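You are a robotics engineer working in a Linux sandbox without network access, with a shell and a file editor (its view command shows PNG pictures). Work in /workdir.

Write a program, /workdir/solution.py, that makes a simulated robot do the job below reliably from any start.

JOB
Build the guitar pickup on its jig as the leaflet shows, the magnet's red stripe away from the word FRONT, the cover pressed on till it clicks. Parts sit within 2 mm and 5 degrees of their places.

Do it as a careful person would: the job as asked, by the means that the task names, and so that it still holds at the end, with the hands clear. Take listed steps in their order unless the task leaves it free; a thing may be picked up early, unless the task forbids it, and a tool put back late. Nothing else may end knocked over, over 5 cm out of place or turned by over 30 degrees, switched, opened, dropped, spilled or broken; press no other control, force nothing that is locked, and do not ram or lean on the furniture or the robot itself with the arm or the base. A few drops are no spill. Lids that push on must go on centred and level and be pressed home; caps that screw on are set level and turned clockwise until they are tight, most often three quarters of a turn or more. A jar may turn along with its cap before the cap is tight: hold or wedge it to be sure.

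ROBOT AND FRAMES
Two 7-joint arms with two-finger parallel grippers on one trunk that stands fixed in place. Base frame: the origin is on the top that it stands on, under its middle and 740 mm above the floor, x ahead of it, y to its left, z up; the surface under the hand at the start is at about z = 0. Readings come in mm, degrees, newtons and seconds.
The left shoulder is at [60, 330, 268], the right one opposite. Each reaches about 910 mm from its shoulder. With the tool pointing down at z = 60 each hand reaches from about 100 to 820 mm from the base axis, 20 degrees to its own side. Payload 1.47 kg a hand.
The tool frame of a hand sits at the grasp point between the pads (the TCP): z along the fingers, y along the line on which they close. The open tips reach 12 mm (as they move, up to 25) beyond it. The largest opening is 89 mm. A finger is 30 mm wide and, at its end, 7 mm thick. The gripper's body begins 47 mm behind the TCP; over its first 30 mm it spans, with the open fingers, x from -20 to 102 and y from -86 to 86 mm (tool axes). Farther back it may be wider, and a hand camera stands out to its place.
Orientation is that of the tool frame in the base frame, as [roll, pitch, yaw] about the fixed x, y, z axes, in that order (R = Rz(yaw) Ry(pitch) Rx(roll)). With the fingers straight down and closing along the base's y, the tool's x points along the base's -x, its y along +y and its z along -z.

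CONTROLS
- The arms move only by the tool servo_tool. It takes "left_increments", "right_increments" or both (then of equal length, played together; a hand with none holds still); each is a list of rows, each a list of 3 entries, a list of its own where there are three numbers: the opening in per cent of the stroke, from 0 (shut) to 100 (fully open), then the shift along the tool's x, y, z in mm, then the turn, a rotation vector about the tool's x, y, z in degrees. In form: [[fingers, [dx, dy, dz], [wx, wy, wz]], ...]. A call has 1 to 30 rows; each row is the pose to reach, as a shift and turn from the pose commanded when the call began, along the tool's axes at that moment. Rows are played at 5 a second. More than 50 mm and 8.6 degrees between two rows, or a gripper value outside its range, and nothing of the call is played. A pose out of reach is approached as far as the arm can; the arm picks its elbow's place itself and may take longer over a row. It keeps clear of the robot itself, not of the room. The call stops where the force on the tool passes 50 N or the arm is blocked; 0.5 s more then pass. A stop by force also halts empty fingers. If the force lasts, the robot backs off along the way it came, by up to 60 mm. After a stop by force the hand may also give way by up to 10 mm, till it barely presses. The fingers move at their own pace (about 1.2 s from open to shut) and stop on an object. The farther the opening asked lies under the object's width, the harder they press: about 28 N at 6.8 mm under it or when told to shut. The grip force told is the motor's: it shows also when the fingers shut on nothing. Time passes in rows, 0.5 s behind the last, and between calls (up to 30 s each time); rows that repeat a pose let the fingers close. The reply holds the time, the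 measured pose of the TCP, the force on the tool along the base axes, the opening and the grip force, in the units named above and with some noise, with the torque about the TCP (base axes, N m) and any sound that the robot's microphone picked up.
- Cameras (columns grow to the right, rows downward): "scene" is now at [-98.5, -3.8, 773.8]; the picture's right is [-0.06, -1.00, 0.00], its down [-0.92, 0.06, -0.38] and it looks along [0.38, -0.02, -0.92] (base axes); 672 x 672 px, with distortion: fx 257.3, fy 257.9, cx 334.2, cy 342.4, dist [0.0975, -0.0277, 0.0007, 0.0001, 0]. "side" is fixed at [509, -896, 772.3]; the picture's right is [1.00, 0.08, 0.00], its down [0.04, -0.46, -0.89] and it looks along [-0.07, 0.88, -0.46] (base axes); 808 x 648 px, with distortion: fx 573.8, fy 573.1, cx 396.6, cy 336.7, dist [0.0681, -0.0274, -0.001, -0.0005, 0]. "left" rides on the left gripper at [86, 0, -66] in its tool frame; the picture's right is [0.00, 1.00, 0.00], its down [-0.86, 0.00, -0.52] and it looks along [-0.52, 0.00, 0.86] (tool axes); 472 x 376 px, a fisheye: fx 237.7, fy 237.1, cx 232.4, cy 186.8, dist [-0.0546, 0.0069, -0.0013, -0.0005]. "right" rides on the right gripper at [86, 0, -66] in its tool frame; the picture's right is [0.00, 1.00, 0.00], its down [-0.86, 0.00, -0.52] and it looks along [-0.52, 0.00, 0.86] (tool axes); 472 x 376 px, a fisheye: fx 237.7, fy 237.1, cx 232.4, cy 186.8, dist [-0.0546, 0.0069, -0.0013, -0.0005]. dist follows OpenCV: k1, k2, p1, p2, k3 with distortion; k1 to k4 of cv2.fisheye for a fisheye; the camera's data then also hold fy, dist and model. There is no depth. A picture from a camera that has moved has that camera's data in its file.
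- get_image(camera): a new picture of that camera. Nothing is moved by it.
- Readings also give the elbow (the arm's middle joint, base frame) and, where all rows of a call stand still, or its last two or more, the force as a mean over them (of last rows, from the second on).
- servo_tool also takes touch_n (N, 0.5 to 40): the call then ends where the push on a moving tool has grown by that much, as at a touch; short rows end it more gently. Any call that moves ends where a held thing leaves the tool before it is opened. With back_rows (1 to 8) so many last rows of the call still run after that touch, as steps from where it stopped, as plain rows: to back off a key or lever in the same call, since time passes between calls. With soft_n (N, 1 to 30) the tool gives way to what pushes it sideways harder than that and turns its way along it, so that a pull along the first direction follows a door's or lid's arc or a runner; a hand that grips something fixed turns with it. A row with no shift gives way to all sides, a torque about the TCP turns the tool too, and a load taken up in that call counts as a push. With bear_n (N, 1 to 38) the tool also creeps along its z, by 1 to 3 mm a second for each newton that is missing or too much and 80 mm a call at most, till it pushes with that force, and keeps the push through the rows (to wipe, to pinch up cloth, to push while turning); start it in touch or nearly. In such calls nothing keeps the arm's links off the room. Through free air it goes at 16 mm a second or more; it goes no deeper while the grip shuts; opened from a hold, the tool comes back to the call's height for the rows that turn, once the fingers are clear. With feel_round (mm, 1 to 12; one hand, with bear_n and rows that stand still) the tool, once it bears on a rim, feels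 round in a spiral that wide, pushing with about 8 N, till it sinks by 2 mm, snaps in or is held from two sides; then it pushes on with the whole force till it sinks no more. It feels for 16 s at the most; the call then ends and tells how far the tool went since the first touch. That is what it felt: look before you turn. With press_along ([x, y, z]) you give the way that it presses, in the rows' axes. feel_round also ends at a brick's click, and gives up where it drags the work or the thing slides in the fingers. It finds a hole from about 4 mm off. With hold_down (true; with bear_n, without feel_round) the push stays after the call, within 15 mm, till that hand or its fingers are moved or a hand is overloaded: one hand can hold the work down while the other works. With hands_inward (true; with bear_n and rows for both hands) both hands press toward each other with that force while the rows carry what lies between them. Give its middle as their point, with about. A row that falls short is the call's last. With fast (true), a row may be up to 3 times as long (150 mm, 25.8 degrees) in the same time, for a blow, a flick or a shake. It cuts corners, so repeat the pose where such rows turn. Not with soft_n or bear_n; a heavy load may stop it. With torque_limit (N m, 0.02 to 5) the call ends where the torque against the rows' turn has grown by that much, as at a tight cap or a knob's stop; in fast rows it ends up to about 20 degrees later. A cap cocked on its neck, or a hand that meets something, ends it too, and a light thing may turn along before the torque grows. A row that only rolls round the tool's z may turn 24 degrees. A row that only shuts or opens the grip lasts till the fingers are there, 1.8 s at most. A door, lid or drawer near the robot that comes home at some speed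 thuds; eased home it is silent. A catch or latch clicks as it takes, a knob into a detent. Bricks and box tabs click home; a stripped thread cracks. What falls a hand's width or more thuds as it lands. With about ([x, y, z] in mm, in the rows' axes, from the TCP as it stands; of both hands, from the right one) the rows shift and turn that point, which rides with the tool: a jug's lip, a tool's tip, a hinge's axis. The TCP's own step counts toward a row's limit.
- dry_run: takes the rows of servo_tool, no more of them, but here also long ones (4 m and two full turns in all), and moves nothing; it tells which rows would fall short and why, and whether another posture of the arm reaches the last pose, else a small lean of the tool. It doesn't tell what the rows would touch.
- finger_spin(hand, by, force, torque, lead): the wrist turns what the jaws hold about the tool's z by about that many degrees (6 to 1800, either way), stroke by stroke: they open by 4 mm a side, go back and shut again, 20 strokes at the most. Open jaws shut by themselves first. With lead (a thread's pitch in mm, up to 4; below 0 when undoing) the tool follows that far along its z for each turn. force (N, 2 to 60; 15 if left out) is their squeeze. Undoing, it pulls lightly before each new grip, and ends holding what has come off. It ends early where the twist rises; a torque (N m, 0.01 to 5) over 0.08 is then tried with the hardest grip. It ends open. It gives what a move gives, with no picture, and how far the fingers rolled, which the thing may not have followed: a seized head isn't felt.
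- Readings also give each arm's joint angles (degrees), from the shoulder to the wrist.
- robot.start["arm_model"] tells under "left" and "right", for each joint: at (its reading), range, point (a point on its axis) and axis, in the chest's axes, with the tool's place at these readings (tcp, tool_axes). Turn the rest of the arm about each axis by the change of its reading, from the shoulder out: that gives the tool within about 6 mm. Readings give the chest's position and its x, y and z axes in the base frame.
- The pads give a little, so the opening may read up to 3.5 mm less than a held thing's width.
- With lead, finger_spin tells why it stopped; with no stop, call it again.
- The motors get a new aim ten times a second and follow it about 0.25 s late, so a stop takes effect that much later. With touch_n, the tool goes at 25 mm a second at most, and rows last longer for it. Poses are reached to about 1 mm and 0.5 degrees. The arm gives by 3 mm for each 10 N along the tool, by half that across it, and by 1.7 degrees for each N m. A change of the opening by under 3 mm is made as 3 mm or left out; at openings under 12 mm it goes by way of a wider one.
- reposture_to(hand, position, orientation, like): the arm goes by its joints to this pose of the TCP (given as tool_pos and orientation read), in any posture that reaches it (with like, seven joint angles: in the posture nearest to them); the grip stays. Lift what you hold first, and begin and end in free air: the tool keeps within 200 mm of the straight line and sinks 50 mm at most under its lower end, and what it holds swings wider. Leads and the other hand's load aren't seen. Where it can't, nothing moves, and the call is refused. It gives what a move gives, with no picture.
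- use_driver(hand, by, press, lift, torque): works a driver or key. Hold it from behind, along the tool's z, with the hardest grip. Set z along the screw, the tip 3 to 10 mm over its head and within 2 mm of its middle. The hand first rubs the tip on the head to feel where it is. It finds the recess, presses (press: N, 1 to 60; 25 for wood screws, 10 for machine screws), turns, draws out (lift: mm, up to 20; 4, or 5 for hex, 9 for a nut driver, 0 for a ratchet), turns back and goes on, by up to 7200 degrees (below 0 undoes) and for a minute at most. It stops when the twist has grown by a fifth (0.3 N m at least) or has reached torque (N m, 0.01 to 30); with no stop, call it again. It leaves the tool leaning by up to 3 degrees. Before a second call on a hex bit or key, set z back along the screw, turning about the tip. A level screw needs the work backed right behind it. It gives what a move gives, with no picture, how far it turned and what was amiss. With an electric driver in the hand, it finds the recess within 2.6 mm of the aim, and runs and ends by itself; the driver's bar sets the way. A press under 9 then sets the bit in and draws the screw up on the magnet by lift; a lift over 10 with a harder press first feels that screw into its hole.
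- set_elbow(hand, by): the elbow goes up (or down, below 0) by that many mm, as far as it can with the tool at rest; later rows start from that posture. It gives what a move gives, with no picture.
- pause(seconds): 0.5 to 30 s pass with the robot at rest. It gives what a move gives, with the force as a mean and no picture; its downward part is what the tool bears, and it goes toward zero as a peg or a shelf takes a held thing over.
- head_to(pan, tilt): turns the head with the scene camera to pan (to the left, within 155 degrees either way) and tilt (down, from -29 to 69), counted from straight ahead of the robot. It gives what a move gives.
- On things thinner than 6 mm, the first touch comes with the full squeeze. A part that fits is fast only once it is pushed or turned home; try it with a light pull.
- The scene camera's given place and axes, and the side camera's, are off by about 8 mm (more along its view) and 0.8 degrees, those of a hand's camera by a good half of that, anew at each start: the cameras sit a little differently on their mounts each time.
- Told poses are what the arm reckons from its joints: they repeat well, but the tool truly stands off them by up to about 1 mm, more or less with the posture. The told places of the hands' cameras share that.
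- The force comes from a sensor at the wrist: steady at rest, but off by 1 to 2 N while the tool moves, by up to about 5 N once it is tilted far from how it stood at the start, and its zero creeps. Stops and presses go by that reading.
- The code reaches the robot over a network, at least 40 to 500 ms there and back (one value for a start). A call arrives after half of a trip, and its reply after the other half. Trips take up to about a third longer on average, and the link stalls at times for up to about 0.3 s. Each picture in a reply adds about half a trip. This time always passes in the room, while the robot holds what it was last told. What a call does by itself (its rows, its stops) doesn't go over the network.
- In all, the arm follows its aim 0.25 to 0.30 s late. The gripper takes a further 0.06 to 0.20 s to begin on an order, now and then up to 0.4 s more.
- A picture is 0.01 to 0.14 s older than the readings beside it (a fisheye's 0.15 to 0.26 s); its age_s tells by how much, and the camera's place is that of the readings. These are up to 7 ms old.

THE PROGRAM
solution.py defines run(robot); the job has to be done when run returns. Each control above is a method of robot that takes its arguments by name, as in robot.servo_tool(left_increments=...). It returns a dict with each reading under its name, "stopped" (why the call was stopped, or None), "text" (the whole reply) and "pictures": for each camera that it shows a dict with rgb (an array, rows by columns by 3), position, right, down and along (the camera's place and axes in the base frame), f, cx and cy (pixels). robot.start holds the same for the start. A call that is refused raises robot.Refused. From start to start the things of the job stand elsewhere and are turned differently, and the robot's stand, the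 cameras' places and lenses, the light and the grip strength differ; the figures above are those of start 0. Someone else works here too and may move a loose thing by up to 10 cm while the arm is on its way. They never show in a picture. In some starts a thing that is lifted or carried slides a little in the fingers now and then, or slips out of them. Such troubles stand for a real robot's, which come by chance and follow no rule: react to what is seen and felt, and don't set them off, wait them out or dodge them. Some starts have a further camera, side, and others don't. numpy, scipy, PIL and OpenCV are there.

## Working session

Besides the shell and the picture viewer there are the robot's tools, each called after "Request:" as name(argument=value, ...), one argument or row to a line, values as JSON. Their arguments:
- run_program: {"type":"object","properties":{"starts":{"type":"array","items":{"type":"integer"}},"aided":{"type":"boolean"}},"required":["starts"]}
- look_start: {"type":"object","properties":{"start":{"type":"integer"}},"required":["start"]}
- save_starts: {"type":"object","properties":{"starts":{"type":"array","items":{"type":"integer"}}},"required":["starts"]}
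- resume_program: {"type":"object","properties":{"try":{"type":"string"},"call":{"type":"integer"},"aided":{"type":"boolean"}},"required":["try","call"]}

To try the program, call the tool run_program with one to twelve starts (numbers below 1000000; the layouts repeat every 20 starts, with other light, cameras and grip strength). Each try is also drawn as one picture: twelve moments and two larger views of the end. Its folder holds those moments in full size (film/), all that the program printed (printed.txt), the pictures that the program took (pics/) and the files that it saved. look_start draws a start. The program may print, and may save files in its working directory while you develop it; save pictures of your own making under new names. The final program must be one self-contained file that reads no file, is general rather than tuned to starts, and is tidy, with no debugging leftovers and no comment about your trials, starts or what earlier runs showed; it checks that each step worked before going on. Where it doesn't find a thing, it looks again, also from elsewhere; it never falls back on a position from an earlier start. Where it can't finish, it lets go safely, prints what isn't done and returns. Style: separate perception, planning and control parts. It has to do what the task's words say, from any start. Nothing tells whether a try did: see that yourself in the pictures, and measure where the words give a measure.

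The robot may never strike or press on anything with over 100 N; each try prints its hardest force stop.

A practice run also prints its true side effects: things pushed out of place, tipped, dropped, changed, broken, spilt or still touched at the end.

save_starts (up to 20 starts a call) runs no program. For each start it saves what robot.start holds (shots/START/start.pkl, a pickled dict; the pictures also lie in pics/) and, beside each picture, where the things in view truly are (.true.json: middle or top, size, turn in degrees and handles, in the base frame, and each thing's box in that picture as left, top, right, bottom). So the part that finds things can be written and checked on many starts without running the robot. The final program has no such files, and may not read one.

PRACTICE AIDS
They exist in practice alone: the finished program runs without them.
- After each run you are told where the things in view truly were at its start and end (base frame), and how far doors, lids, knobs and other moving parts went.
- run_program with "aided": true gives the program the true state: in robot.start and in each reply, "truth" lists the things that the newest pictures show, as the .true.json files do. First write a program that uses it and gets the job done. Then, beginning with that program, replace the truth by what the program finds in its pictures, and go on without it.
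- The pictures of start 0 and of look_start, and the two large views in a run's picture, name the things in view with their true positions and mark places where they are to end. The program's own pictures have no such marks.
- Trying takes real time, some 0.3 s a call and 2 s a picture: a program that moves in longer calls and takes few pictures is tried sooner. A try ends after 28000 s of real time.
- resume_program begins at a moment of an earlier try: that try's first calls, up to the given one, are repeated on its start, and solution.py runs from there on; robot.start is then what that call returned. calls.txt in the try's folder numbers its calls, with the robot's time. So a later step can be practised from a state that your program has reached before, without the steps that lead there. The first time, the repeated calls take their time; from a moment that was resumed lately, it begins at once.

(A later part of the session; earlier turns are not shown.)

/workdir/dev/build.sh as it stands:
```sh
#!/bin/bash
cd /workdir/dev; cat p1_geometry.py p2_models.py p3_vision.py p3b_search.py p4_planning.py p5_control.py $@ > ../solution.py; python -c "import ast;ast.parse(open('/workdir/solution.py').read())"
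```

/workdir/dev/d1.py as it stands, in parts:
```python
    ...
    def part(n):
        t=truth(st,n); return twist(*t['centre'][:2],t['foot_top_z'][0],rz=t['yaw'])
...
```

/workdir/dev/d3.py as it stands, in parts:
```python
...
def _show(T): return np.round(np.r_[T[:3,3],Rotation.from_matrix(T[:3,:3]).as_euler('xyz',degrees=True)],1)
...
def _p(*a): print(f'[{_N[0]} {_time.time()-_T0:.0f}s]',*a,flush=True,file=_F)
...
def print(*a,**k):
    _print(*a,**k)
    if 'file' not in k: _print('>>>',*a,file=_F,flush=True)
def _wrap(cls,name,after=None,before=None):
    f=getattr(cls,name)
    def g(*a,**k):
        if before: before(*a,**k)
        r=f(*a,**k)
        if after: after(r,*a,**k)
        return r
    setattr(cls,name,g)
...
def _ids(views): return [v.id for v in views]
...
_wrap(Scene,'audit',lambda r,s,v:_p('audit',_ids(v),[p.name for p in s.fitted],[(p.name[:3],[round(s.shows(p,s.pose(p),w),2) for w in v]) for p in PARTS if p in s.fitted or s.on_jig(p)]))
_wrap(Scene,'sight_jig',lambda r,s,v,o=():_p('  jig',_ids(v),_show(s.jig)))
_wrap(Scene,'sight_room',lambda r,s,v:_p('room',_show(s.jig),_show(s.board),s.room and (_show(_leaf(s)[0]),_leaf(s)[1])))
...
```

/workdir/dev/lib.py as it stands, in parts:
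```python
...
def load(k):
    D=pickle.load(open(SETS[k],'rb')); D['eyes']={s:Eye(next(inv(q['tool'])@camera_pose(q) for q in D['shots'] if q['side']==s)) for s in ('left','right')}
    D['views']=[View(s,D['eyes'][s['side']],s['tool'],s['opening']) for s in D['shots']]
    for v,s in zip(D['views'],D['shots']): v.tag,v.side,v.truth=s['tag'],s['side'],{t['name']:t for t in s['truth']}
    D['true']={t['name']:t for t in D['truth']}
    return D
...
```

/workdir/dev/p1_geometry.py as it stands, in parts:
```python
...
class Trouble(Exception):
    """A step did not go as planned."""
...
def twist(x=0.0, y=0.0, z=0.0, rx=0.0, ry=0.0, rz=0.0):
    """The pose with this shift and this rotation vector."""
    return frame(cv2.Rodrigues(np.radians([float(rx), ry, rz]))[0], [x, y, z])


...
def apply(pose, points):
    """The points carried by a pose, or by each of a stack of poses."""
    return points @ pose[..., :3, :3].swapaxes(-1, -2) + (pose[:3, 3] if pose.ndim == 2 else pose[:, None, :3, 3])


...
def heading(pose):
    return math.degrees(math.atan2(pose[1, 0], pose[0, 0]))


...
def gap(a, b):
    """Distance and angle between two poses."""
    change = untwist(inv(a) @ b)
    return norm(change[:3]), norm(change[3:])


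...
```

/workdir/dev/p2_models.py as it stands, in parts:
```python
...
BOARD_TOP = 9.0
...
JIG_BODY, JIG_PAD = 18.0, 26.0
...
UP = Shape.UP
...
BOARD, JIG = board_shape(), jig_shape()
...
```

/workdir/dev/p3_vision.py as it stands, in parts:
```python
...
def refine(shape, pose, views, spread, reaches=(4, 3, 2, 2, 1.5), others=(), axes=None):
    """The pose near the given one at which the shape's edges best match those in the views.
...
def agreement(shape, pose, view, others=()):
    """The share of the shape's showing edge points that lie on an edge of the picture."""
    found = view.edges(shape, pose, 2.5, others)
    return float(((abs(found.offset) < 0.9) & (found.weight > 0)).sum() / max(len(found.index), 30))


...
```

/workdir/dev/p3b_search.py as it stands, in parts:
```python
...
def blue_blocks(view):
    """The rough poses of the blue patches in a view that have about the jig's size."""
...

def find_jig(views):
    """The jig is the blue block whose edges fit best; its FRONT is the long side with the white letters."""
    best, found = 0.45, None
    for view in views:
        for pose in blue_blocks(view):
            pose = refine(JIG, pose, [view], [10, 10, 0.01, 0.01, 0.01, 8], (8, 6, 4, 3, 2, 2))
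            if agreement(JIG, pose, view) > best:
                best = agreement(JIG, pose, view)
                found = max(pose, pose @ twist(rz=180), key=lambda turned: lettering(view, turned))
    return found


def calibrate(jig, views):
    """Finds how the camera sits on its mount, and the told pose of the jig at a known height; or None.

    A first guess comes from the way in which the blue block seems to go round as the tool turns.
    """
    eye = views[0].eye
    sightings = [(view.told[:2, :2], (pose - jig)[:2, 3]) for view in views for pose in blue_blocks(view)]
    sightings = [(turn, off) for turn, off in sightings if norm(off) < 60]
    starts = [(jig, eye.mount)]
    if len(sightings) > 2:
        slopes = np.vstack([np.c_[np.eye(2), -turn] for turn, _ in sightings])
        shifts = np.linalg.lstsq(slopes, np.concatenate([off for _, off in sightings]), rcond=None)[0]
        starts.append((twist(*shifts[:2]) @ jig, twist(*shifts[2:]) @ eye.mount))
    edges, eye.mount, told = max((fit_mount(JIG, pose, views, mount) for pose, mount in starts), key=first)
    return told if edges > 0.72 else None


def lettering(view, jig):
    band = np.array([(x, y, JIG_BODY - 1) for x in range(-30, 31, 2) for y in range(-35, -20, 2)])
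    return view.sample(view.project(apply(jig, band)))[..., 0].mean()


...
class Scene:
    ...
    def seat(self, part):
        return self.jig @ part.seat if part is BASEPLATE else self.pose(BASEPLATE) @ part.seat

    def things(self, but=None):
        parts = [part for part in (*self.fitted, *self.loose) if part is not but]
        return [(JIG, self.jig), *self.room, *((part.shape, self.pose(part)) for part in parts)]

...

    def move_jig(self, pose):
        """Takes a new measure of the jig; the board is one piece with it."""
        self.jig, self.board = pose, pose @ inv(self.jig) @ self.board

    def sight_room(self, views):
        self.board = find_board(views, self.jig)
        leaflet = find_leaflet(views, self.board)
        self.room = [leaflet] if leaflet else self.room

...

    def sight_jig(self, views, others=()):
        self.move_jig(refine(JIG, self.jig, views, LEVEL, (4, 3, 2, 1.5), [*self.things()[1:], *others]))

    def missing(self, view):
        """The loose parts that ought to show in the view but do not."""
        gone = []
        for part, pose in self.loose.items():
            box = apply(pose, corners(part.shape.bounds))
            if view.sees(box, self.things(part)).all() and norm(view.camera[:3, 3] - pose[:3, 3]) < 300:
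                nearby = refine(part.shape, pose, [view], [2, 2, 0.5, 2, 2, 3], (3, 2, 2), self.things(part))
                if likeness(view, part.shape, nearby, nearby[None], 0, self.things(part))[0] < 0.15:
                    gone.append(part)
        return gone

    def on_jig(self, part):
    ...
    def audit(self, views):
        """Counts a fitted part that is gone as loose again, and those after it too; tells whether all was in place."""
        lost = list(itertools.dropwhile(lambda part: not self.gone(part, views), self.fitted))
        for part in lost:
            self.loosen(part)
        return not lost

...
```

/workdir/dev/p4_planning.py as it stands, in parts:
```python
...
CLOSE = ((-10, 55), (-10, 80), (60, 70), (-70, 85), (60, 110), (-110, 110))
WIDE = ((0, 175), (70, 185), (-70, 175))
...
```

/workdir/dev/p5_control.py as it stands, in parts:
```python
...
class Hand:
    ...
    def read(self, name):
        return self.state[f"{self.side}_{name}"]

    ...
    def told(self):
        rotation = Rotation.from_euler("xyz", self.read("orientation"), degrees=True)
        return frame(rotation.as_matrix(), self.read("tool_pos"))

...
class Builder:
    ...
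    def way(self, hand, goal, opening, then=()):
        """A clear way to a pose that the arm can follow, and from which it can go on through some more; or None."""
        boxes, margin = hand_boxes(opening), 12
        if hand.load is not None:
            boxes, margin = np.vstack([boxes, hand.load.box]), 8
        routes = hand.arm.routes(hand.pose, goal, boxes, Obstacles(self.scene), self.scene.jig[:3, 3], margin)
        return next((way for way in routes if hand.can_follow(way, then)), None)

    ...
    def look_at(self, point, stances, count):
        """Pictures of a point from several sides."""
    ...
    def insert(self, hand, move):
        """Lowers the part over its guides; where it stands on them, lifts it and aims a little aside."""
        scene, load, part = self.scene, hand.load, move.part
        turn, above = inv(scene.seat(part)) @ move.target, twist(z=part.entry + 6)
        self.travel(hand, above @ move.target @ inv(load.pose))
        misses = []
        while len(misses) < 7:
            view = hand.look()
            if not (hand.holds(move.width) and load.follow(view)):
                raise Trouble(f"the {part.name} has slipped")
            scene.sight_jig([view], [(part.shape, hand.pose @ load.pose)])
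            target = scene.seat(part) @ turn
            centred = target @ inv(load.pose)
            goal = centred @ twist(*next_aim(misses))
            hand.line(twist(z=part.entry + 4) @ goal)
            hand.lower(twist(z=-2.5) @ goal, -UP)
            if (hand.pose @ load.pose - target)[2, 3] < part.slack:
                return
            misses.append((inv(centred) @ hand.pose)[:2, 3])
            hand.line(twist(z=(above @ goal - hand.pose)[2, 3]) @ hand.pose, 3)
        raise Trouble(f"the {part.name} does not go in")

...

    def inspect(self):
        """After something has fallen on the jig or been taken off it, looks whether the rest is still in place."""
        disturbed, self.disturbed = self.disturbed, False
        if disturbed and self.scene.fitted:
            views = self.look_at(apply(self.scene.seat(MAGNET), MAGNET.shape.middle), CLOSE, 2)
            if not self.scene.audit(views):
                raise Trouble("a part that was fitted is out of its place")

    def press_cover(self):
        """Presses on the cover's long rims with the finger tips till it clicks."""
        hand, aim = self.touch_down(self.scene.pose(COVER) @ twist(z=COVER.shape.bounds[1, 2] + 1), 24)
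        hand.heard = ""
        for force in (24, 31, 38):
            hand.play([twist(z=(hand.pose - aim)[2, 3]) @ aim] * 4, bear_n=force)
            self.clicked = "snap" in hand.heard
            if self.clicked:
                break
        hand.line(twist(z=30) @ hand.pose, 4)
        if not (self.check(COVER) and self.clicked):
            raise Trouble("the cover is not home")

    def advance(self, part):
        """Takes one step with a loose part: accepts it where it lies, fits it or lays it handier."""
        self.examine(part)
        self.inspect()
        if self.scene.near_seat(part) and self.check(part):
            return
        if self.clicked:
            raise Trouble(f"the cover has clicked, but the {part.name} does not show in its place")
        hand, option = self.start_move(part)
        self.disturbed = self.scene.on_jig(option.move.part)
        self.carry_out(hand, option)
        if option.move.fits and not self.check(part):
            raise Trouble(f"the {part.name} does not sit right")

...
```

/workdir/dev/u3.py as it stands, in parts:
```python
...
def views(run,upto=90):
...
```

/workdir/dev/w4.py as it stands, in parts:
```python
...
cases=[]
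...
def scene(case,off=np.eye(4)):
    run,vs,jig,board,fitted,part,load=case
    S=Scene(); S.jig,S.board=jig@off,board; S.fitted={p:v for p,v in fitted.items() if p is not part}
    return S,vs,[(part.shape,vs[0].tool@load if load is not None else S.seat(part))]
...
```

```bash
cd /workdir/dev; export OMP_NUM_THREADS=1 OPENBLAS_NUM_THREADS=1; python - <<'E'
s=open('p3b_search.py').read()
old=s[s.index('def find_jig(views):'):s.index('def calibrate(jig, views):')]
new='''def fit_jig(pose, views, others=(), reaches=(8, 6, 4, 3, 2, 2)):
    """How well the jig's edges fit the views at the best pose near the given one, and that pose."""
    pose = refine(JIG, pose, views, [10, 10, 0.01, 0.01, 0.01, 8], reaches, others)
    return np.mean([agreement(JIG, pose, view, others) for view in views]), pose


def find_jig(views):
    """The jig is the blue block whose edges fit best; its FRONT is the long side with the white letters."""
    fits = [(*fit_jig(pose, [view]), view) for view in views for pose in blue_blocks(view)]
    edges, pose, view = max(fits, key=first, default=(0, None, None))
    return max(pose, pose @ twist(rz=180), key=lambda turned: lettering(view, turned)) if edges > 0.45 else None


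'''
s=s.replace(old,new)
old=s[s.index('    def move_jig(self, pose):'):s.index('    def sight_room(self, views):')]
s=s.replace(old,'')
old=s[s.index('    def sight_jig(self, views, others=()):'):s.index('    def missing(self, view):')]
new='''    def sight_jig(self, views, others=()):
        """Measures the jig anew, as it stands loose on the board; tells whether it was recognised."""
        others = [*self.things()[1:], *others]
        fits = [fit_jig(self.jig, views, others, (4, 3, 2, 1.5))]
        if fits[0][0] < 0.75:
            starts = [self.jig @ twist(x, y) for x, y in itertools.product((-15, 0, 15), repeat=2)]
            starts += [pose @ twist(rz=180 * (gap(pose, self.jig)[1] > 90)) for pose in blue_blocks(views[0])]
            fits += [fit_jig(start, views, others, (14, 11, 8, 6, 4, 3, 2, 1.5)) for start in starts]
        edges, pose = max(fits, key=first)
        if edges > 0.55:
            self.jig = pose
        return edges > 0.55

'''
s=s.replace(old,new)
open('p3b_search.py','w').write(s)
E
grep -n "move_jig\|sight_jig" p*.py rb.py; cat lib.py | head -20
cat > w5.py <<'E'
import sys; sys.argv.append('x')
exec(open('/workdir/dev/w4.py').read())
import time
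rng=np.random.default_rng(0)
d=[]
for c in cases:
    S,vs,o=scene(c); r=S.sight_jig(vs,o); d.append((r,*gap(S.jig,c[2])))
d=np.array(d); print('same',d[:,0].mean(),d[:,1].max().round(2),d[:,2].max().round(2))
for lo,hi,sd in ((3,15,5),(15,30,8),(30,100,20)):
    res=[]; t=time.time()
    for c in cases[::2]:
        r=rng.uniform(lo,hi); a=rng.uniform(0,7)
        S,vs,o=scene(c,twist(r*np.cos(a),r*np.sin(a),rz=rng.normal()*sd))
        ok=S.sight_jig(vs,o); g=gap(S.jig,c[2]); res.append('right' if ok and max(g)<0.6 else 'WRONG' if ok else 'lost')
        if res[-1]=='WRONG': print('  ',c[0],c[5].name,len(vs),np.round(g,1))
    print(lo,hi,{k:res.count(k) for k in set(res)},round((time.time()-t)/len(res),1))
E
python w5.py
```

```text
p3b_search.py:378:    def sight_jig(self, views, others=()):
p3b_search.py:431:        self.sight_jig(views, [(part.shape, self.seat(part))])
p5_control.py:270:            self.scene.move_jig(twist(*told[:2, 3], BOARD_TOP, rz=heading(told)))
p5_control.py:349:            scene.sight_jig([view], [(part.shape, hand.pose @ load.pose)])
rb.py:23:        if k==0: S.move_jig(twist(*told[:2,3],BOARD_TOP,rz=heading(told)))
import sys,pickle,os,glob,time
for _f in os.environ.get('PARTS','p1_geometry p2_models p3_vision p3b_search p4_planning').split():
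    exec(compile(open(f'/workdir/dev/{_f}.py').read(),f'/workdir/dev/{_f}.py','exec'))
sys.path.insert(0,'/workdir/dev')
from mont import montage
np.set_printoptions(suppress=True,precision=2,linewidth=200)
def show(T): return np.round(np.r_[T[:3,3],Rotation.from_matrix(T[:3,:3]).as_euler('xyz',degrees=True)],1)
SETS={int(p.split('start')[1].split('/')[0])%20:p for p in sorted(glob.glob('/workdir/runs/01[2-8]*/data.pkl'))}
NAMES={'baseplate':'pickup baseplate','magnet':'bar magnet','black':'black coil bobbin','cream':'cream coil bobbin','cover':'pickup cover'}
def load(k):
    D=pickle.load(open(SETS[k],'rb')); D['eyes']={s:Eye(next(inv(q['tool'])@camera_pose(q) for q in D['shots'] if q['side']==s)) for s in ('left','right')}
    D['views']=[View(s,D['eyes'][s['side']],s['tool'],s['opening']) for s in D['shots']]
    for v,s in zip(D['views'],D['shots']): v.tag,v.side,v.truth=s['tag'],s['side'],{t['name']:t for t in s['truth']}
    D['true']={t['name']:t for t in D['truth']}
    return D
def overlay(view,things,zoom=6,pad=12,others=(),box=None,dots=True,gain=1.0,size=None):
    pts=[view.outline(s,p,[o for o in [*things,*others] if o[0] is not s or o[1] is not p])[1] for s,p in things]
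    allp=np.vstack(pts+[view.project(things[0][1][None,:3,3])])
    if box is None:
        lo=np.maximum(allp.min(0)-pad,0).astype(int); hi=(allp.max(0)+pad).astype(int)
same 1.0 0.24 0.31
   042_start111 magnet 1 [3.3 0.1]
   042_start201 cover 1 [7.5 0.2]
   042_start203 cover 1 [2.6 0.1]
3 15 {'right': 68, 'WRONG': 3, 'lost': 3} 0.6
   042_start201 magnet 1 [6.3 0. ]
   042_start201 cover 1 [7.5 0.2]
   042_start203 magnet 1 [6.7 0. ]
   042_start203 cream bobbin 1 [4.8 0. ]
   042_start205 cream bobbin 1 [43.8  0.1]
   042_start207 magnet 1 [6.1 0. ]
   042_start207 cream bobbin 1 [6.4 0. ]
   042_start209 baseplate 1 [5. 0.]
15 30 {'right': 64, 'WRONG': 8, 'lost': 2} 0.6
   042_start111 baseplate 1 [7.3 0.1]
   042_start117 magnet 1 [20.3  0.2]
   042_start200 magnet 1 [3.2 0.1]
   042_start201 baseplate 1 [15.2  0. ]
   042_start201 magnet 1 [6.3 0. ]
   042_start203 magnet 1 [6.4 0.3]
   042_start207 magnet 1 [6. 0.]
   042_start207 cream bobbin 1 [6.4 0. ]
   042_start209 black bobbin 1 [0.8 0.2]
30 100 {'right': 46, 'WRONG': 9, 'lost': 19} 0.6
```

```bash
cd /workdir/dev; export OMP_NUM_THREADS=1 OPENBLAS_NUM_THREADS=1; python - <<'E'
s=open('p3b_search.py').read()
old=s[s.index('    def sight_jig(self, views, others=()):'):s.index('    def missing(self, view):')]
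new='''    def sight_jig(self, views, others=()):
        """Measures the jig anew, as it stands loose on the board; tells whether it was recognised."""
        others = [*self.things()[1:], *others]
        edges, pose = fit_jig(self.jig, views, others, (4, 3, 2, 1.5))
        if edges < 0.76:
            starts = [self.jig @ twist(x, y) for x, y in itertools.product((-20, -7, 7, 20), (-15, 0, 15))]
            starts += [at @ twist(rz=180 * (gap(at, self.jig)[1] > 90)) for view in views for at in blue_blocks(view)]
            moved = max((fit_jig(start, views, others, (14, 11, 8, 6, 4, 3, 2, 1.5)) for start in starts), key=first)
            if moved[0] > max(edges + 0.08, 0.7):
                edges, pose = moved
        if edges > 0.45:
            self.jig = pose
        return edges > 0.45

'''
s=s.replace(old,new)
open('p3b_search.py','w').write(s)

s=open('p5_control.py').read()
s=s.replace("self.scene.move_jig(twist(*told[:2, 3], BOARD_TOP, rz=heading(told)))","self.scene.jig = twist(*told[:2, 3], BOARD_TOP, rz=heading(told))\n            self.scene.board = self.scene.jig @ inv(jig) @ self.scene.board")
s=s.replace("""            scene.sight_jig([view], [(part.shape, hand.pose @ load.pose)])
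""","""            if not scene.sight_jig([view], [(part.shape, hand.pose @ load.pose)]):
                raise Trouble("the jig has been moved")
""")
s=s.replace("twist(z=part.entry + 6)","twist(z=part.entry + 10)").replace("hand.load.box]), 8","hand.load.box]), 11")
old=s[s.index('    def inspect(self):'):s.index('    def press_cover(self):')]
new='''    def inspect(self):
        """After a mishap or work on the jig, looks where the jig stands and whether its parts are still in place."""
        scene = self.scene
        for stances in (CLOSE, WIDE, CLOSE):
            views = self.look_at(apply(scene.jig, JIG_PAD * UP), stances, 2)
            if views and scene.sight_jig(views) and stances is CLOSE:
                self.disturbed = False
                if not scene.audit(views):
                    raise Trouble("a part that was fitted is out of its place")
                return
        raise Trouble("the jig is not to be seen")

'''
s=s.replace(old,new)
s=s.replace("""        self.inspect()
""","""        if self.disturbed:
            self.inspect()
""")
open('p5_control.py','w').write(s)
E
grep -n -B8 -A6 "self.scene.board = self.scene.jig" p5_control.py; python w5.py
```

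```text
263-            yaw = hand.arm.azimuth(jig[:3, 3]) - turn * hand.outward
264-            self.travel(hand, pointing_down(*jig[:2, 3], z, yaw) @ twist(back))
265-            views.append(hand.look())
266-        told = calibrate(jig, views)
267-        if told is None:
268-            raise Trouble(f"the {hand.side} camera's pictures do not agree")
269-        if hand is self.hands[0]:
270-            self.scene.jig = twist(*told[:2, 3], BOARD_TOP, rz=heading(told))
271:            self.scene.board = self.scene.jig @ inv(jig) @ self.scene.board
272-        hand.eye.shift = twist(*(self.scene.jig - told)[:3, 3])
273-        return [view for view in views if view.tool[2, 3] > 150]
274-
275-    def survey(self):
276-        scene, overviews = self.scene, self.find_jig()
277-        for view in overviews:
same 1.0 0.24 0.31
   042_start111 magnet 1 [3.3 0.1]
3 15 {'right': 67, 'WRONG': 1, 'lost': 6} 0.9
15 30 {'right': 68, 'lost': 6} 0.9
30 100 {'right': 40, 'lost': 34} 0.9
```

```bash
cd /workdir/dev; python - <<'E'
s=open('p5_control.py').read()
s=s.replace("\n            self.scene.board = self.scene.jig @ inv(jig) @ self.scene.board","")
open('p5_control.py','w').write(s)
s=open('rb.py').read()
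s=s.replace("S.move_jig(twist(*told[:2,3],BOARD_TOP,rz=heading(told)))","S.jig=twist(*told[:2,3],BOARD_TOP,rz=heading(told))")
open('rb.py','w').write(s)
s=open('d3.py').read()
s=s.replace("_p('  jig',_ids(v),_show(s.jig))","_p('  jig',_ids(v),_show(s.jig),r,round(float(np.mean([agreement(JIG,s.jig,w,[*s.things()[1:],*o]) for w in v])),2))")
open('d3.py','w').write(s)
open('d8.py','w').write('''
# ---- stress: the belief about the jig is shifted after some lifts, as if the jig had been pushed
_RNG=np.random.default_rng(); _DONE=set()
def _shove(r,b,h,m):
    if m.fits and m.part not in _DONE and _RNG.random()<0.6:
        d=_RNG.choice([4,10,18,30,60]); a=_RNG.uniform(0,7); t=_RNG.normal()*(3+d/6)
        b.scene.jig=b.scene.jig@twist(d*np.cos(a),d*np.sin(a),rz=t); m.target=b.scene.seat(m.part)@twist(rz=180*(gap(m.target,b.scene.seat(m.part))[1]>90))
        _p('SHOVE',m.part.name,d,round(t,1))
    _DONE.add(m.part)
_wrap(Builder,'take',_shove)
''')
E
./build.sh d3.py d8.py
```

```text
(no output)
```

Request:
run_program(
  starts=[219,213,214,218,210,217],
  aided=true,
)

```text
start 219: the program ran to its end; ended at 445 s after 306 calls; force stops 0; side effects: none; picture: runs/047_start219/film.png
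truly, at the start (base frame, mm): pickup baseplate middle [157.0, 96.0, 11.0], turned -85.0 degrees; bar magnet middle [340.0, 130.0, 20.0], turned 90.0 degrees; black coil bobbin middle [446.0, 56.0, 6.0], turned 145.0 degrees; cream coil bobbin middle [201.0, -10.0, 15.0], turned -123.0 degrees; pickup cover middle [293.0, -150.0, 19.0], turned -90.0 degrees; guitar pickup leaflet middle [600.0, 64.0, 133.0], turned -90.0 degrees; pickup jig middle [295.0, -10.0, 22.0], turned -90.0 degrees; pickup work board middle [295.0, -10.0, 9.0], turned -90.0 degrees; blue pedal lead middle [314.0, 453.0, 4.0]; yellow pedal lead middle [314.0, -473.0, 4.0]; blue patch plug middle [205.0, 432.0, 7.0], turned -90.0 degrees; yellow patch plug middle [205.0, -452.0, 7.0], turned -90.0 degrees; blue patch plug middle [205.0, 474.0, 7.0], turned -90.0 degrees; drum pad set volume knob middle [811.0, -270.0, 84.0], turned to 0.0 degrees (shut 0.0, open 270.0); red pedal lead middle [314.0, 537.0, 4.0]; yellow patch plug middle [205.0, -494.0, 7.0], turned -90.0 degrees
truly, at the end (base frame, mm): pickup baseplate middle [295.0, -10.0, 38.0], turned -90.0 degrees; bar magnet middle [295.0, -10.0, 39.0], turned -90.0 degrees; black coil bobbin middle [287.0, -10.0, 47.0], turned 90.0 degrees; cream coil bobbin middle [302.0, -10.0, 47.0], turned -90.0 degrees; pickup cover middle [295.0, -10.0, 45.0], turned -90.0 degrees; blue pedal lead middle [314.0, 453.0, 4.0]; yellow pedal lead middle [314.0, -473.0, 4.0]; blue patch plug middle [205.0, 432.0, 7.0], turned -90.0 degrees; yellow patch plug middle [205.0, -452.0, 7.0], turned -90.0 degrees; blue patch plug middle [205.0, 474.0, 7.0], turned -90.0 degrees; yellow patch plug middle [205.0, -494.0, 7.0], turned -90.0 degrees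; red pedal lead middle [314.0, 537.0, 4.0]; green patch plug middle [205.0, -536.0, 7.0], turned -90.0 degrees; green pedal lead middle [314.0, -557.0, 4.0]; red patch plug middle [205.0, 558.0, 7.0], turned -90.0 degrees; green patch plug middle [205.0, -578.0, 7.0], turned -90.0 degrees
truly, parts that move: drum pad set volume knob turns from 0 (shut) to 270 (open) degrees: 0 at the start, 0 to 0 on the way, 0 at the end
The pickup is built, and its cover has clicked.

start 213: the program ran to its end; ended at 604 s after 335 calls; force stops 0; side effects: none; picture: runs/047_start213/film.png
truly, at the start (base frame, mm): pickup baseplate middle [145.0, 38.0, 16.0], turned -38.0 degrees; bar magnet middle [290.0, 180.0, 20.0], turned 90.0 degrees; black coil bobbin middle [316.0, -150.0, 15.0], turned 84.0 degrees; cream coil bobbin middle [120.0, -72.0, 11.0], turned -41.0 degrees; pickup cover middle [252.0, -153.0, 19.0], turned -116.0 degrees; guitar pickup leaflet middle [516.0, 34.0, 133.0], turned -96.0 degrees; pickup jig middle [245.0, 40.0, 22.0], turned -90.0 degrees; pickup work board middle [245.0, 40.0, 9.0], turned -90.0 degrees; yellow pedal lead middle [264.0, -423.0, 4.0]; yellow patch plug middle [155.0, -402.0, 7.0], turned -90.0 degrees; green pedal lead middle [264.0, -507.0, 4.0]; yellow patch plug middle [155.0, -444.0, 7.0], turned -90.0 degrees
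truly, at the end (base frame, mm): pickup baseplate middle [245.0, 40.0, 38.0], turned -90.0 degrees; bar magnet middle [245.0, 39.0, 39.0], turned -89.0 degrees; black coil bobbin middle [237.0, 40.0, 47.0], turned 90.0 degrees; cream coil bobbin middle [253.0, 40.0, 47.0], turned 90.0 degrees; pickup cover middle [245.0, 40.0, 45.0], turned -90.0 degrees; yellow pedal lead middle [264.0, -423.0, 4.0]; blue pedal lead middle [264.0, 503.0, 4.0]; green pedal lead middle [264.0, -507.0, 4.0]; yellow patch plug middle [155.0, -402.0, 7.0], turned -90.0 degrees; yellow patch plug middle [155.0, -444.0, 7.0], turned -90.0 degrees; blue patch plug middle [155.0, 482.0, 7.0], turned -90.0 degrees; green patch plug middle [155.0, -486.0, 7.0], turned -90.0 degrees; blue patch plug middle [155.0, 524.0, 7.0], turned -90.0 degrees; green patch plug middle [155.0, -528.0, 7.0], turned -90.0 degrees; red pedal lead middle [264.0, 587.0, 4.0]; red patch plug middle [155.0, 566.0, 7.0], turned -90.0 degrees
truly, parts that move: drum pad set volume knob turns from 0 (shut) to 270 (open) degrees: 0 at the start, 0 to 0 on the way, 0 at the end
The pickup is built, and its cover has clicked.

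start 214: the program ran to its end; ended at 672 s after 426 calls; force stops 0; side effects: none; picture: runs/047_start214/film.png
truly, at the start (base frame, mm): pickup baseplate middle [87.0, 71.0, 16.0], turned 22.0 degrees; bar magnet middle [240.0, 180.0, 20.0], turned 90.0 degrees; black coil bobbin middle [355.0, -38.0, 6.0], turned -110.0 degrees; cream coil bobbin middle [145.0, -133.0, 15.0], turned -107.0 degrees; pickup cover middle [193.0, -100.0, 19.0], turned -90.0 degrees; guitar pickup leaflet middle [493.0, -16.0, 133.0], turned -89.0 degrees; pickup jig middle [195.0, 40.0, 22.0], turned -90.0 degrees; pickup work board middle [195.0, 40.0, 9.0], turned -90.0 degrees; blue pedal lead middle [214.0, 503.0, 4.0]; drum pad set volume knob middle [711.0, -220.0, 84.0], turned to 0.0 degrees (shut 0.0, open 270.0)
truly, at the end (base frame, mm): pickup baseplate middle [195.0, 40.0, 38.0], turned 90.0 degrees; bar magnet middle [195.0, 40.0, 39.0], turned -89.0 degrees; black coil bobbin middle [187.0, 40.0, 47.0], turned -90.0 degrees; cream coil bobbin middle [203.0, 40.0, 47.0], turned 90.0 degrees; pickup cover middle [195.0, 40.0, 45.0], turned -90.0 degrees; yellow pedal lead middle [214.0, -423.0, 4.0]; green pedal lead middle [214.0, -507.0, 4.0]; blue pedal lead middle [214.0, 503.0, 4.0]; yellow patch plug middle [105.0, -402.0, 7.0], turned -90.0 degrees; yellow patch plug middle [105.0, -444.0, 7.0], turned -90.0 degrees; red pedal lead middle [214.0, 587.0, 4.0]; blue patch plug middle [105.0, 482.0, 7.0], turned -90.0 degrees; green patch plug middle [105.0, -486.0, 7.0], turned -90.0 degrees; blue patch plug middle [105.0, 524.0, 7.0], turned -90.0 degrees; green patch plug middle [105.0, -528.0, 7.0], turned -90.0 degrees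; red patch plug middle [105.0, 566.0, 7.0], turned -90.0 degrees
truly, parts that move: drum pad set volume knob turns from 0 (shut) to 270 (open) degrees: 0 at the start, 0 to 0 on the way, 0 at the end; drum pad set power switch turns from 0 (shut) to 36 (open) degrees: -0 at the start, -0 to -0 on the way, -0 at the end; teal box inner wall turns from 90 (shut) to 0 (open) degrees: 0 at the start, 0 to 0 on the way, 0 at the end
Trying again: the right hand did not get through (stopped in row 12 (right hand): the held thing left the tool; the commanded pose is now the measured one).
The pickup is built, and its cover has clicked.

start 218: the program ran to its end; ended at 489 s after 347 calls; force stops 0; side effects: none; picture: runs/047_start218/film.png
truly, at the start (base frame, mm): pickup baseplate middle [220.0, -69.0, 20.0], turned 174.0 degrees; bar magnet middle [340.0, 230.0, 20.0], turned 90.0 degrees; black coil bobbin middle [404.0, 213.0, 15.0], turned -1.0 degrees; cream coil bobbin middle [161.0, 219.0, 6.0], turned -98.0 degrees; pickup cover middle [317.0, -100.0, 19.0], turned 145.0 degrees; pickup jig middle [295.0, 90.0, 22.0], turned -90.0 degrees; guitar pickup leaflet middle [593.0, 93.0, 133.0], turned -85.0 degrees; pickup work board middle [295.0, 90.0, 9.0], turned -90.0 degrees; blue pedal lead middle [314.0, 553.0, 4.0]; red pedal lead middle [314.0, 637.0, 4.0]; blue patch plug middle [205.0, 532.0, 7.0], turned -90.0 degrees; blue patch plug middle [205.0, 574.0, 7.0], turned -90.0 degrees; red patch plug middle [205.0, 616.0, 7.0], turned -90.0 degrees; yellow pedal lead middle [314.0, -373.0, 4.0]
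truly, at the end (base frame, mm): pickup baseplate middle [295.0, 90.0, 38.0], turned 90.0 degrees; bar magnet middle [295.0, 90.0, 39.0], turned -90.0 degrees; black coil bobbin middle [287.0, 89.0, 47.0], turned -91.0 degrees; cream coil bobbin middle [303.0, 89.0, 47.0], turned -90.0 degrees; pickup cover middle [295.0, 90.0, 45.0], turned -90.0 degrees; green pedal lead middle [314.0, -457.0, 4.0]; yellow pedal lead middle [314.0, -373.0, 4.0]; green patch plug middle [205.0, -436.0, 7.0], turned -90.0 degrees; yellow patch plug middle [205.0, -394.0, 7.0], turned -90.0 degrees; green patch plug middle [205.0, -478.0, 7.0], turned -90.0 degrees; yellow patch plug middle [205.0, -352.0, 7.0], turned -90.0 degrees; blue patch plug middle [205.0, 532.0, 7.0], turned -90.0 degrees; blue pedal lead middle [314.0, 553.0, 4.0]; blue patch plug middle [205.0, 574.0, 7.0], turned -90.0 degrees; red patch plug middle [205.0, 616.0, 7.0], turned -90.0 degrees; red pedal lead middle [314.0, 637.0, 4.0]
truly, parts that move: teal box front wall turns from 90 (shut) to 0 (open) degrees: -0 at the start, -0 to -0 on the way, -0 at the end
The pickup is built, and its cover has clicked.

start 210: the program ran to its end; ended at 626 s after 355 calls; force stops 0; side effects: none; picture: runs/047_start210/film.png
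truly, at the start (base frame, mm): pickup baseplate middle [174.0, 37.0, 16.0], turned -24.0 degrees; bar magnet middle [340.0, 130.0, 20.0], turned 90.0 degrees; black coil bobbin middle [436.0, -181.0, 6.0], turned 171.0 degrees; cream coil bobbin middle [180.0, -44.0, 12.0], turned -115.0 degrees; pickup cover middle [302.0, -196.0, 19.0], turned -76.0 degrees; guitar pickup leaflet middle [579.0, -15.0, 133.0], turned -91.0 degrees; pickup jig middle [295.0, -10.0, 22.0], turned -90.0 degrees; pickup work board middle [295.0, -10.0, 9.0], turned -90.0 degrees; yellow pedal lead middle [314.0, -473.0, 4.0]; yellow patch plug middle [205.0, -452.0, 7.0], turned -90.0 degrees
truly, at the end (base frame, mm): pickup baseplate middle [295.0, -10.0, 38.0], turned -90.0 degrees; bar magnet middle [295.0, -11.0, 39.0], turned -90.0 degrees; black coil bobbin middle [287.0, -11.0, 47.0], turned -90.0 degrees; cream coil bobbin middle [303.0, -10.0, 47.0], turned 90.0 degrees; pickup cover middle [295.0, -10.0, 45.0], turned -90.0 degrees; blue pedal lead middle [314.0, 453.0, 4.0]; yellow pedal lead middle [314.0, -473.0, 4.0]; yellow patch plug middle [205.0, -452.0, 7.0], turned -90.0 degrees; blue patch plug middle [205.0, 432.0, 7.0], turned -90.0 degrees; blue patch plug middle [205.0, 474.0, 7.0], turned -90.0 degrees; yellow patch plug middle [205.0, -494.0, 7.0], turned -90.0 degrees; red pedal lead middle [314.0, 537.0, 4.0]; red patch plug middle [205.0, 516.0, 7.0], turned -90.0 degrees; green patch plug middle [205.0, -536.0, 7.0], turned -90.0 degrees; green pedal lead middle [314.0, -557.0, 4.0]; red patch plug middle [205.0, 558.0, 7.0], turned -90.0 degrees
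The pickup is built, and its cover has clicked.

start 217: the program ran to its end; ended at 660 s after 442 calls; force stops 0; side effects: none; picture: runs/047_start217/film.png
truly, at the start (base frame, mm): pickup baseplate middle [270.0, 139.0, 20.0], turned 179.0 degrees; bar magnet middle [340.0, 180.0, 20.0], turned 90.0 degrees; black coil bobbin middle [421.0, -154.0, 11.0], turned 45.0 degrees; cream coil bobbin middle [200.0, 72.0, 15.0], turned -169.0 degrees; pickup cover middle [293.0, -100.0, 19.0], turned -90.0 degrees; guitar pickup leaflet middle [580.0, 98.0, 133.0], turned -89.0 degrees; pickup jig middle [295.0, 40.0, 22.0], turned -90.0 degrees; pickup work board middle [295.0, 40.0, 9.0], turned -90.0 degrees; blue pedal lead middle [314.0, 503.0, 4.0]; blue patch plug middle [205.0, 482.0, 7.0], turned -90.0 degrees
truly, at the end (base frame, mm): pickup baseplate middle [295.0, 40.0, 38.0], turned -90.0 degrees; bar magnet middle [295.0, 40.0, 39.0], turned -90.0 degrees; black coil bobbin middle [287.0, 40.0, 47.0], turned 90.0 degrees; cream coil bobbin middle [303.0, 40.0, 47.0], turned -90.0 degrees; pickup cover middle [295.0, 40.0, 45.0], turned -90.0 degrees; yellow pedal lead middle [314.0, -423.0, 4.0]; yellow patch plug middle [205.0, -402.0, 7.0], turned -90.0 degrees; yellow patch plug middle [205.0, -444.0, 7.0], turned -90.0 degrees; blue pedal lead middle [314.0, 503.0, 4.0]; green pedal lead middle [314.0, -507.0, 4.0]; blue patch plug middle [205.0, 482.0, 7.0], turned -90.0 degrees; green patch plug middle [205.0, -486.0, 7.0], turned -90.0 degrees; blue patch plug middle [205.0, 524.0, 7.0], turned -90.0 degrees; green patch plug middle [205.0, -528.0, 7.0], turned -90.0 degrees; red patch plug middle [205.0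, 566.0, 7.0], turned -90.0 degrees; red pedal lead middle [314.0, 587.0, 4.0]
Trying again: the cream bobbin does not go in.
The pickup is built, and its cover has clicked.
```

```bash
cd /workdir; for f in runs/047_*/log.txt; do echo $f; awk '/SHOVE/{s=$4" "$5" "$6" "$7; w=1} w&&/  jig /{print "   ",s,"->",$0; w=0}' $f | cut -c1-120; done; grep -h "  jig " runs/047_*/log.txt | awk '{print $NF}' | sort -n | head -5 | tr '\n' ' '; echo; awk '/MOVE.*cream/{p=1} p' runs/047_start217/log.txt | grep -E "MOVE|follow|lower|>>>|load|measure" | cut -c1-215 | head -26
```

```text
runs/047_start210/log.txt
    cover 60 5.5  -> [310 399s]   jig [54] [295.5 -10.3   9.   -0.    0.  -89.8] True 0.95
runs/047_start213/log.txt
    baseplate 4 -1.8  -> [86 157s]   jig [18] [244.2  39.8   9.    0.    0.  -90. ] True 0.85
    magnet 18 -6.4  -> [129 195s]   jig [25] [245.1  39.7   9.   -0.    0.  -89.9] True 0.96
    black bobbin 4 -5.1 -> [173 242s]   jig [32] [244.7  39.5   9.   -0.    0.  -89.9] True 0.97
    cover 10 6.4  -> [290 393s]   jig [50] [244.7  39.6   9.   -0.    0.  -89.8] True 0.94
runs/047_start214/log.txt
    cover 18 0.9  -> [381 481s]   jig [66] [195.   39.9   9.   -0.    0.  -90. ] True 0.86
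runs/047_start217/log.txt
    cover 10 -4.5  -> [396 485s]   jig [63] [295.5  39.7   9.   -0.   -0.  -90.3] True 0.81
runs/047_start218/log.txt
    cover 10 0.6  -> [301 393s]   jig [51] [295.   89.7   9.   -0.    0.  -90.1] True 0.99
runs/047_start219/log.txt
    baseplate 18 -9.1  -> [86 147s]   jig [18] [295.1 -10.4   9.   -0.    0.  -90.7] True 0.9
    black bobbin 18 0.9 -> [173 222s]   jig [32] [295.2 -10.9   9.   -0.   -0.  -89.8] True 0.96
    cover 10 2.2  -> [262 315s]   jig [46] [295.7 -10.8   9.   -0.   -0.  -89.8] True 0.83
0.81 0.83 0.84 0.85 0.86 
[234 354s] MOVE right cream bobbin fit [ -0.   -5.   24.2 180.    0.  -90. ] 66 cost 5 at [199.   76.3  33.2 180.   -0.  100.5] to [302.6  39.4  41.2   0.    0.   90.1]
[239 357s]   lower False [ 0.14  0.1   0.61  0.    0.1  -0.1 ] [-0.8 -0.2 -0.4] 65.9
[241 359s]   load 42 [ -4.8  -0.   23.5 179.7   0.2 -89.7] unbound [ -4.5  -0.   23.3 179.6   0.3 -89.6] prior [ -4.7  -0.3  23.5 179.7   0.2 -90.2] 0.9
[246 365s]   follow True 43 [ -4.8  -0.   23.5 179.7   0.2 -89.7] unbound [  -4.1    0.    22.9 -178.5   -0.4  -90.6] side [  -4.6    0.    23.5 -179.7    0.2  -89.9] 0.87 true [304.0, 40.0, 68.0] y91.0 t1
[253 368s]   lower True [ 0.12 -0.28 -9.4   0.   -0.1  -0.01] [-1.  -0.8  3.4] 57.5
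[255 370s]   follow True 44 [ -4.8  -0.   23.5 179.7   0.2 -89.7] unbound [  -4.3   -0.1   23.  -178.4   -0.3  -90.5] side [  -4.6   -0.2   23.5 -179.7    0.2  -90. ] 0.88 true [303.0, 39.0, 66.0] y91.0 t1
[260 373s]   lower True [  0.12  -0.31 -13.1   -0.2    0.3   -0.02] [-0.4 -0.5  4.1] 57.5
[262 375s]   follow True 45 [ -4.8  -0.   23.5 179.7   0.2 -89.7] unbound [  -4.1   -0.1   22.9 -178.6   -0.2  -90.4] side [  -4.6   -0.1   23.5 -179.7    0.2  -89.9] 0.87 true [302.0, 40.0, 66.0] y91.0 t1
[270 380s]   lower True [  0.37  -0.28 -10.01   0.1    0.1    0.22] [-0.2 -2.   6.5] 57.5
[272 382s]   follow True 46 [ -4.8  -0.   23.5 179.7   0.2 -89.7] unbound [  -4.2   -0.    22.9 -178.4   -0.3  -90.6] side [  -4.6   -0.    23.5 -179.7    0.2  -90. ] 0.88 true [304.0, 40.0, 65.0] y91.0 t1
[280 387s]   lower True [-0.23 -0.65 -8.2   0.1   0.1  -0.03] [-1.8  2.1  3.5] 57.5
[282 389s]   follow True 47 [ -4.8  -0.   23.5 179.7   0.2 -89.7] unbound [  -4.2   -0.1   23.  -178.5   -0.4  -90.6] side [  -4.6   -0.1   23.5 -179.7    0.2  -90. ] 0.88 true [304.0, 38.0, 67.0] y91.0 t1
[287 392s]   lower True [  0.15  -0.57 -13.2    0.4    0.1    0.03] [0.1 1.  4.1] 57.5
[289 394s]   follow True 48 [ -4.8  -0.   23.5 179.7   0.2 -89.7] unbound [  -4.3   -0.1   23.  -178.5   -0.3  -90.5] side [  -4.6   -0.1   23.5 -179.7    0.2  -90. ] 0.88 true [303.0, 39.0, 66.0] y91.0 t0
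[296 398s]   lower True [ 0.17 -0.37 -9.21 -0.2  -0.4   0.12] [-1.5  0.2  4.2] 57.5
[298 400s]   follow True 49 [ -4.8  -0.   23.5 179.7   0.2 -89.7] unbound [  -4.1   -0.1   22.9 -178.5   -0.3  -90.5] side [  -4.6   -0.2   23.5 -179.7    0.2  -90. ] 0.87 true [304.0, 39.0, 66.0] y91.0 t1
[306 405s]   lower True [ 0.56 -0.82 -8.21  0.31 -0.29  0.22] [-1.2  2.   4.7] 57.5
[318 414s]   lower True [ 0.6   0.23 -3.8   0.1   0.1  -0.41] [-0.9  0.1  6.8] 57.5
>>> Trying again: the cream bobbin does not go in.
[327 430s] measure cream bobbin True [50, 51] [ 200.1   71.8    9.    -0.     0.  -168.5] [0.82, 0.78] true [200.0, 73.0, 15.0] y-168.0 t0
[341 441s] MOVE left cream bobbin fit [  0.    5.   24.2 180.    0.   90. ] 66 cost 5 at [ 201.1   66.9   33.2 -180.     0.   -78.5] to [302.6  39.5  41.2  -0.   -0.  -89.8]
[346 443s]   lower False [ 0.19 -0.13  0.61 -0.1   0.3  -0.13] [ 0.  -0.1  0.4] 65.9
[348 445s]   load 55 [  -5.8    0.2   23.7 -179.8   -0.1   90.1] unbound [  -4.9    0.3   23.  -178.2   -0.1   90. ] prior [ -5.3   0.1  23.7 179.7  -0.1  90.1] 0.83
[353 449s]   follow True 56 [  -5.8    0.2   23.7 -179.8   -0.1   90.1] unbound [ -5.6  -0.1  23.3 176.5   0.3  89.5] side [ -5.5  -0.1  23.7 179.6  -0.1  89.7] 0.76 true [304.0, 40.0, 67.0] y-91.0 t1
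[365 457s]   lower True [-0.23  0.29 -2.75 -0.39  0.12  0.06] [-1.1 -0.1  4. ] 57.5
[380 474s] measure cover True [59, 60] [ 292.5 -100.4    9.    -0.     0.    90.1] [0.89, 0.9] true [293.0, -100.0, 19.0] y-90.0 t0
```

```bash
cd /workdir/dev; ./build.sh; cp ../solution.py final_v4.py; awk 'length>120' ../solution.py | wc -l; ./build.sh d3.py
```

```text
0
```

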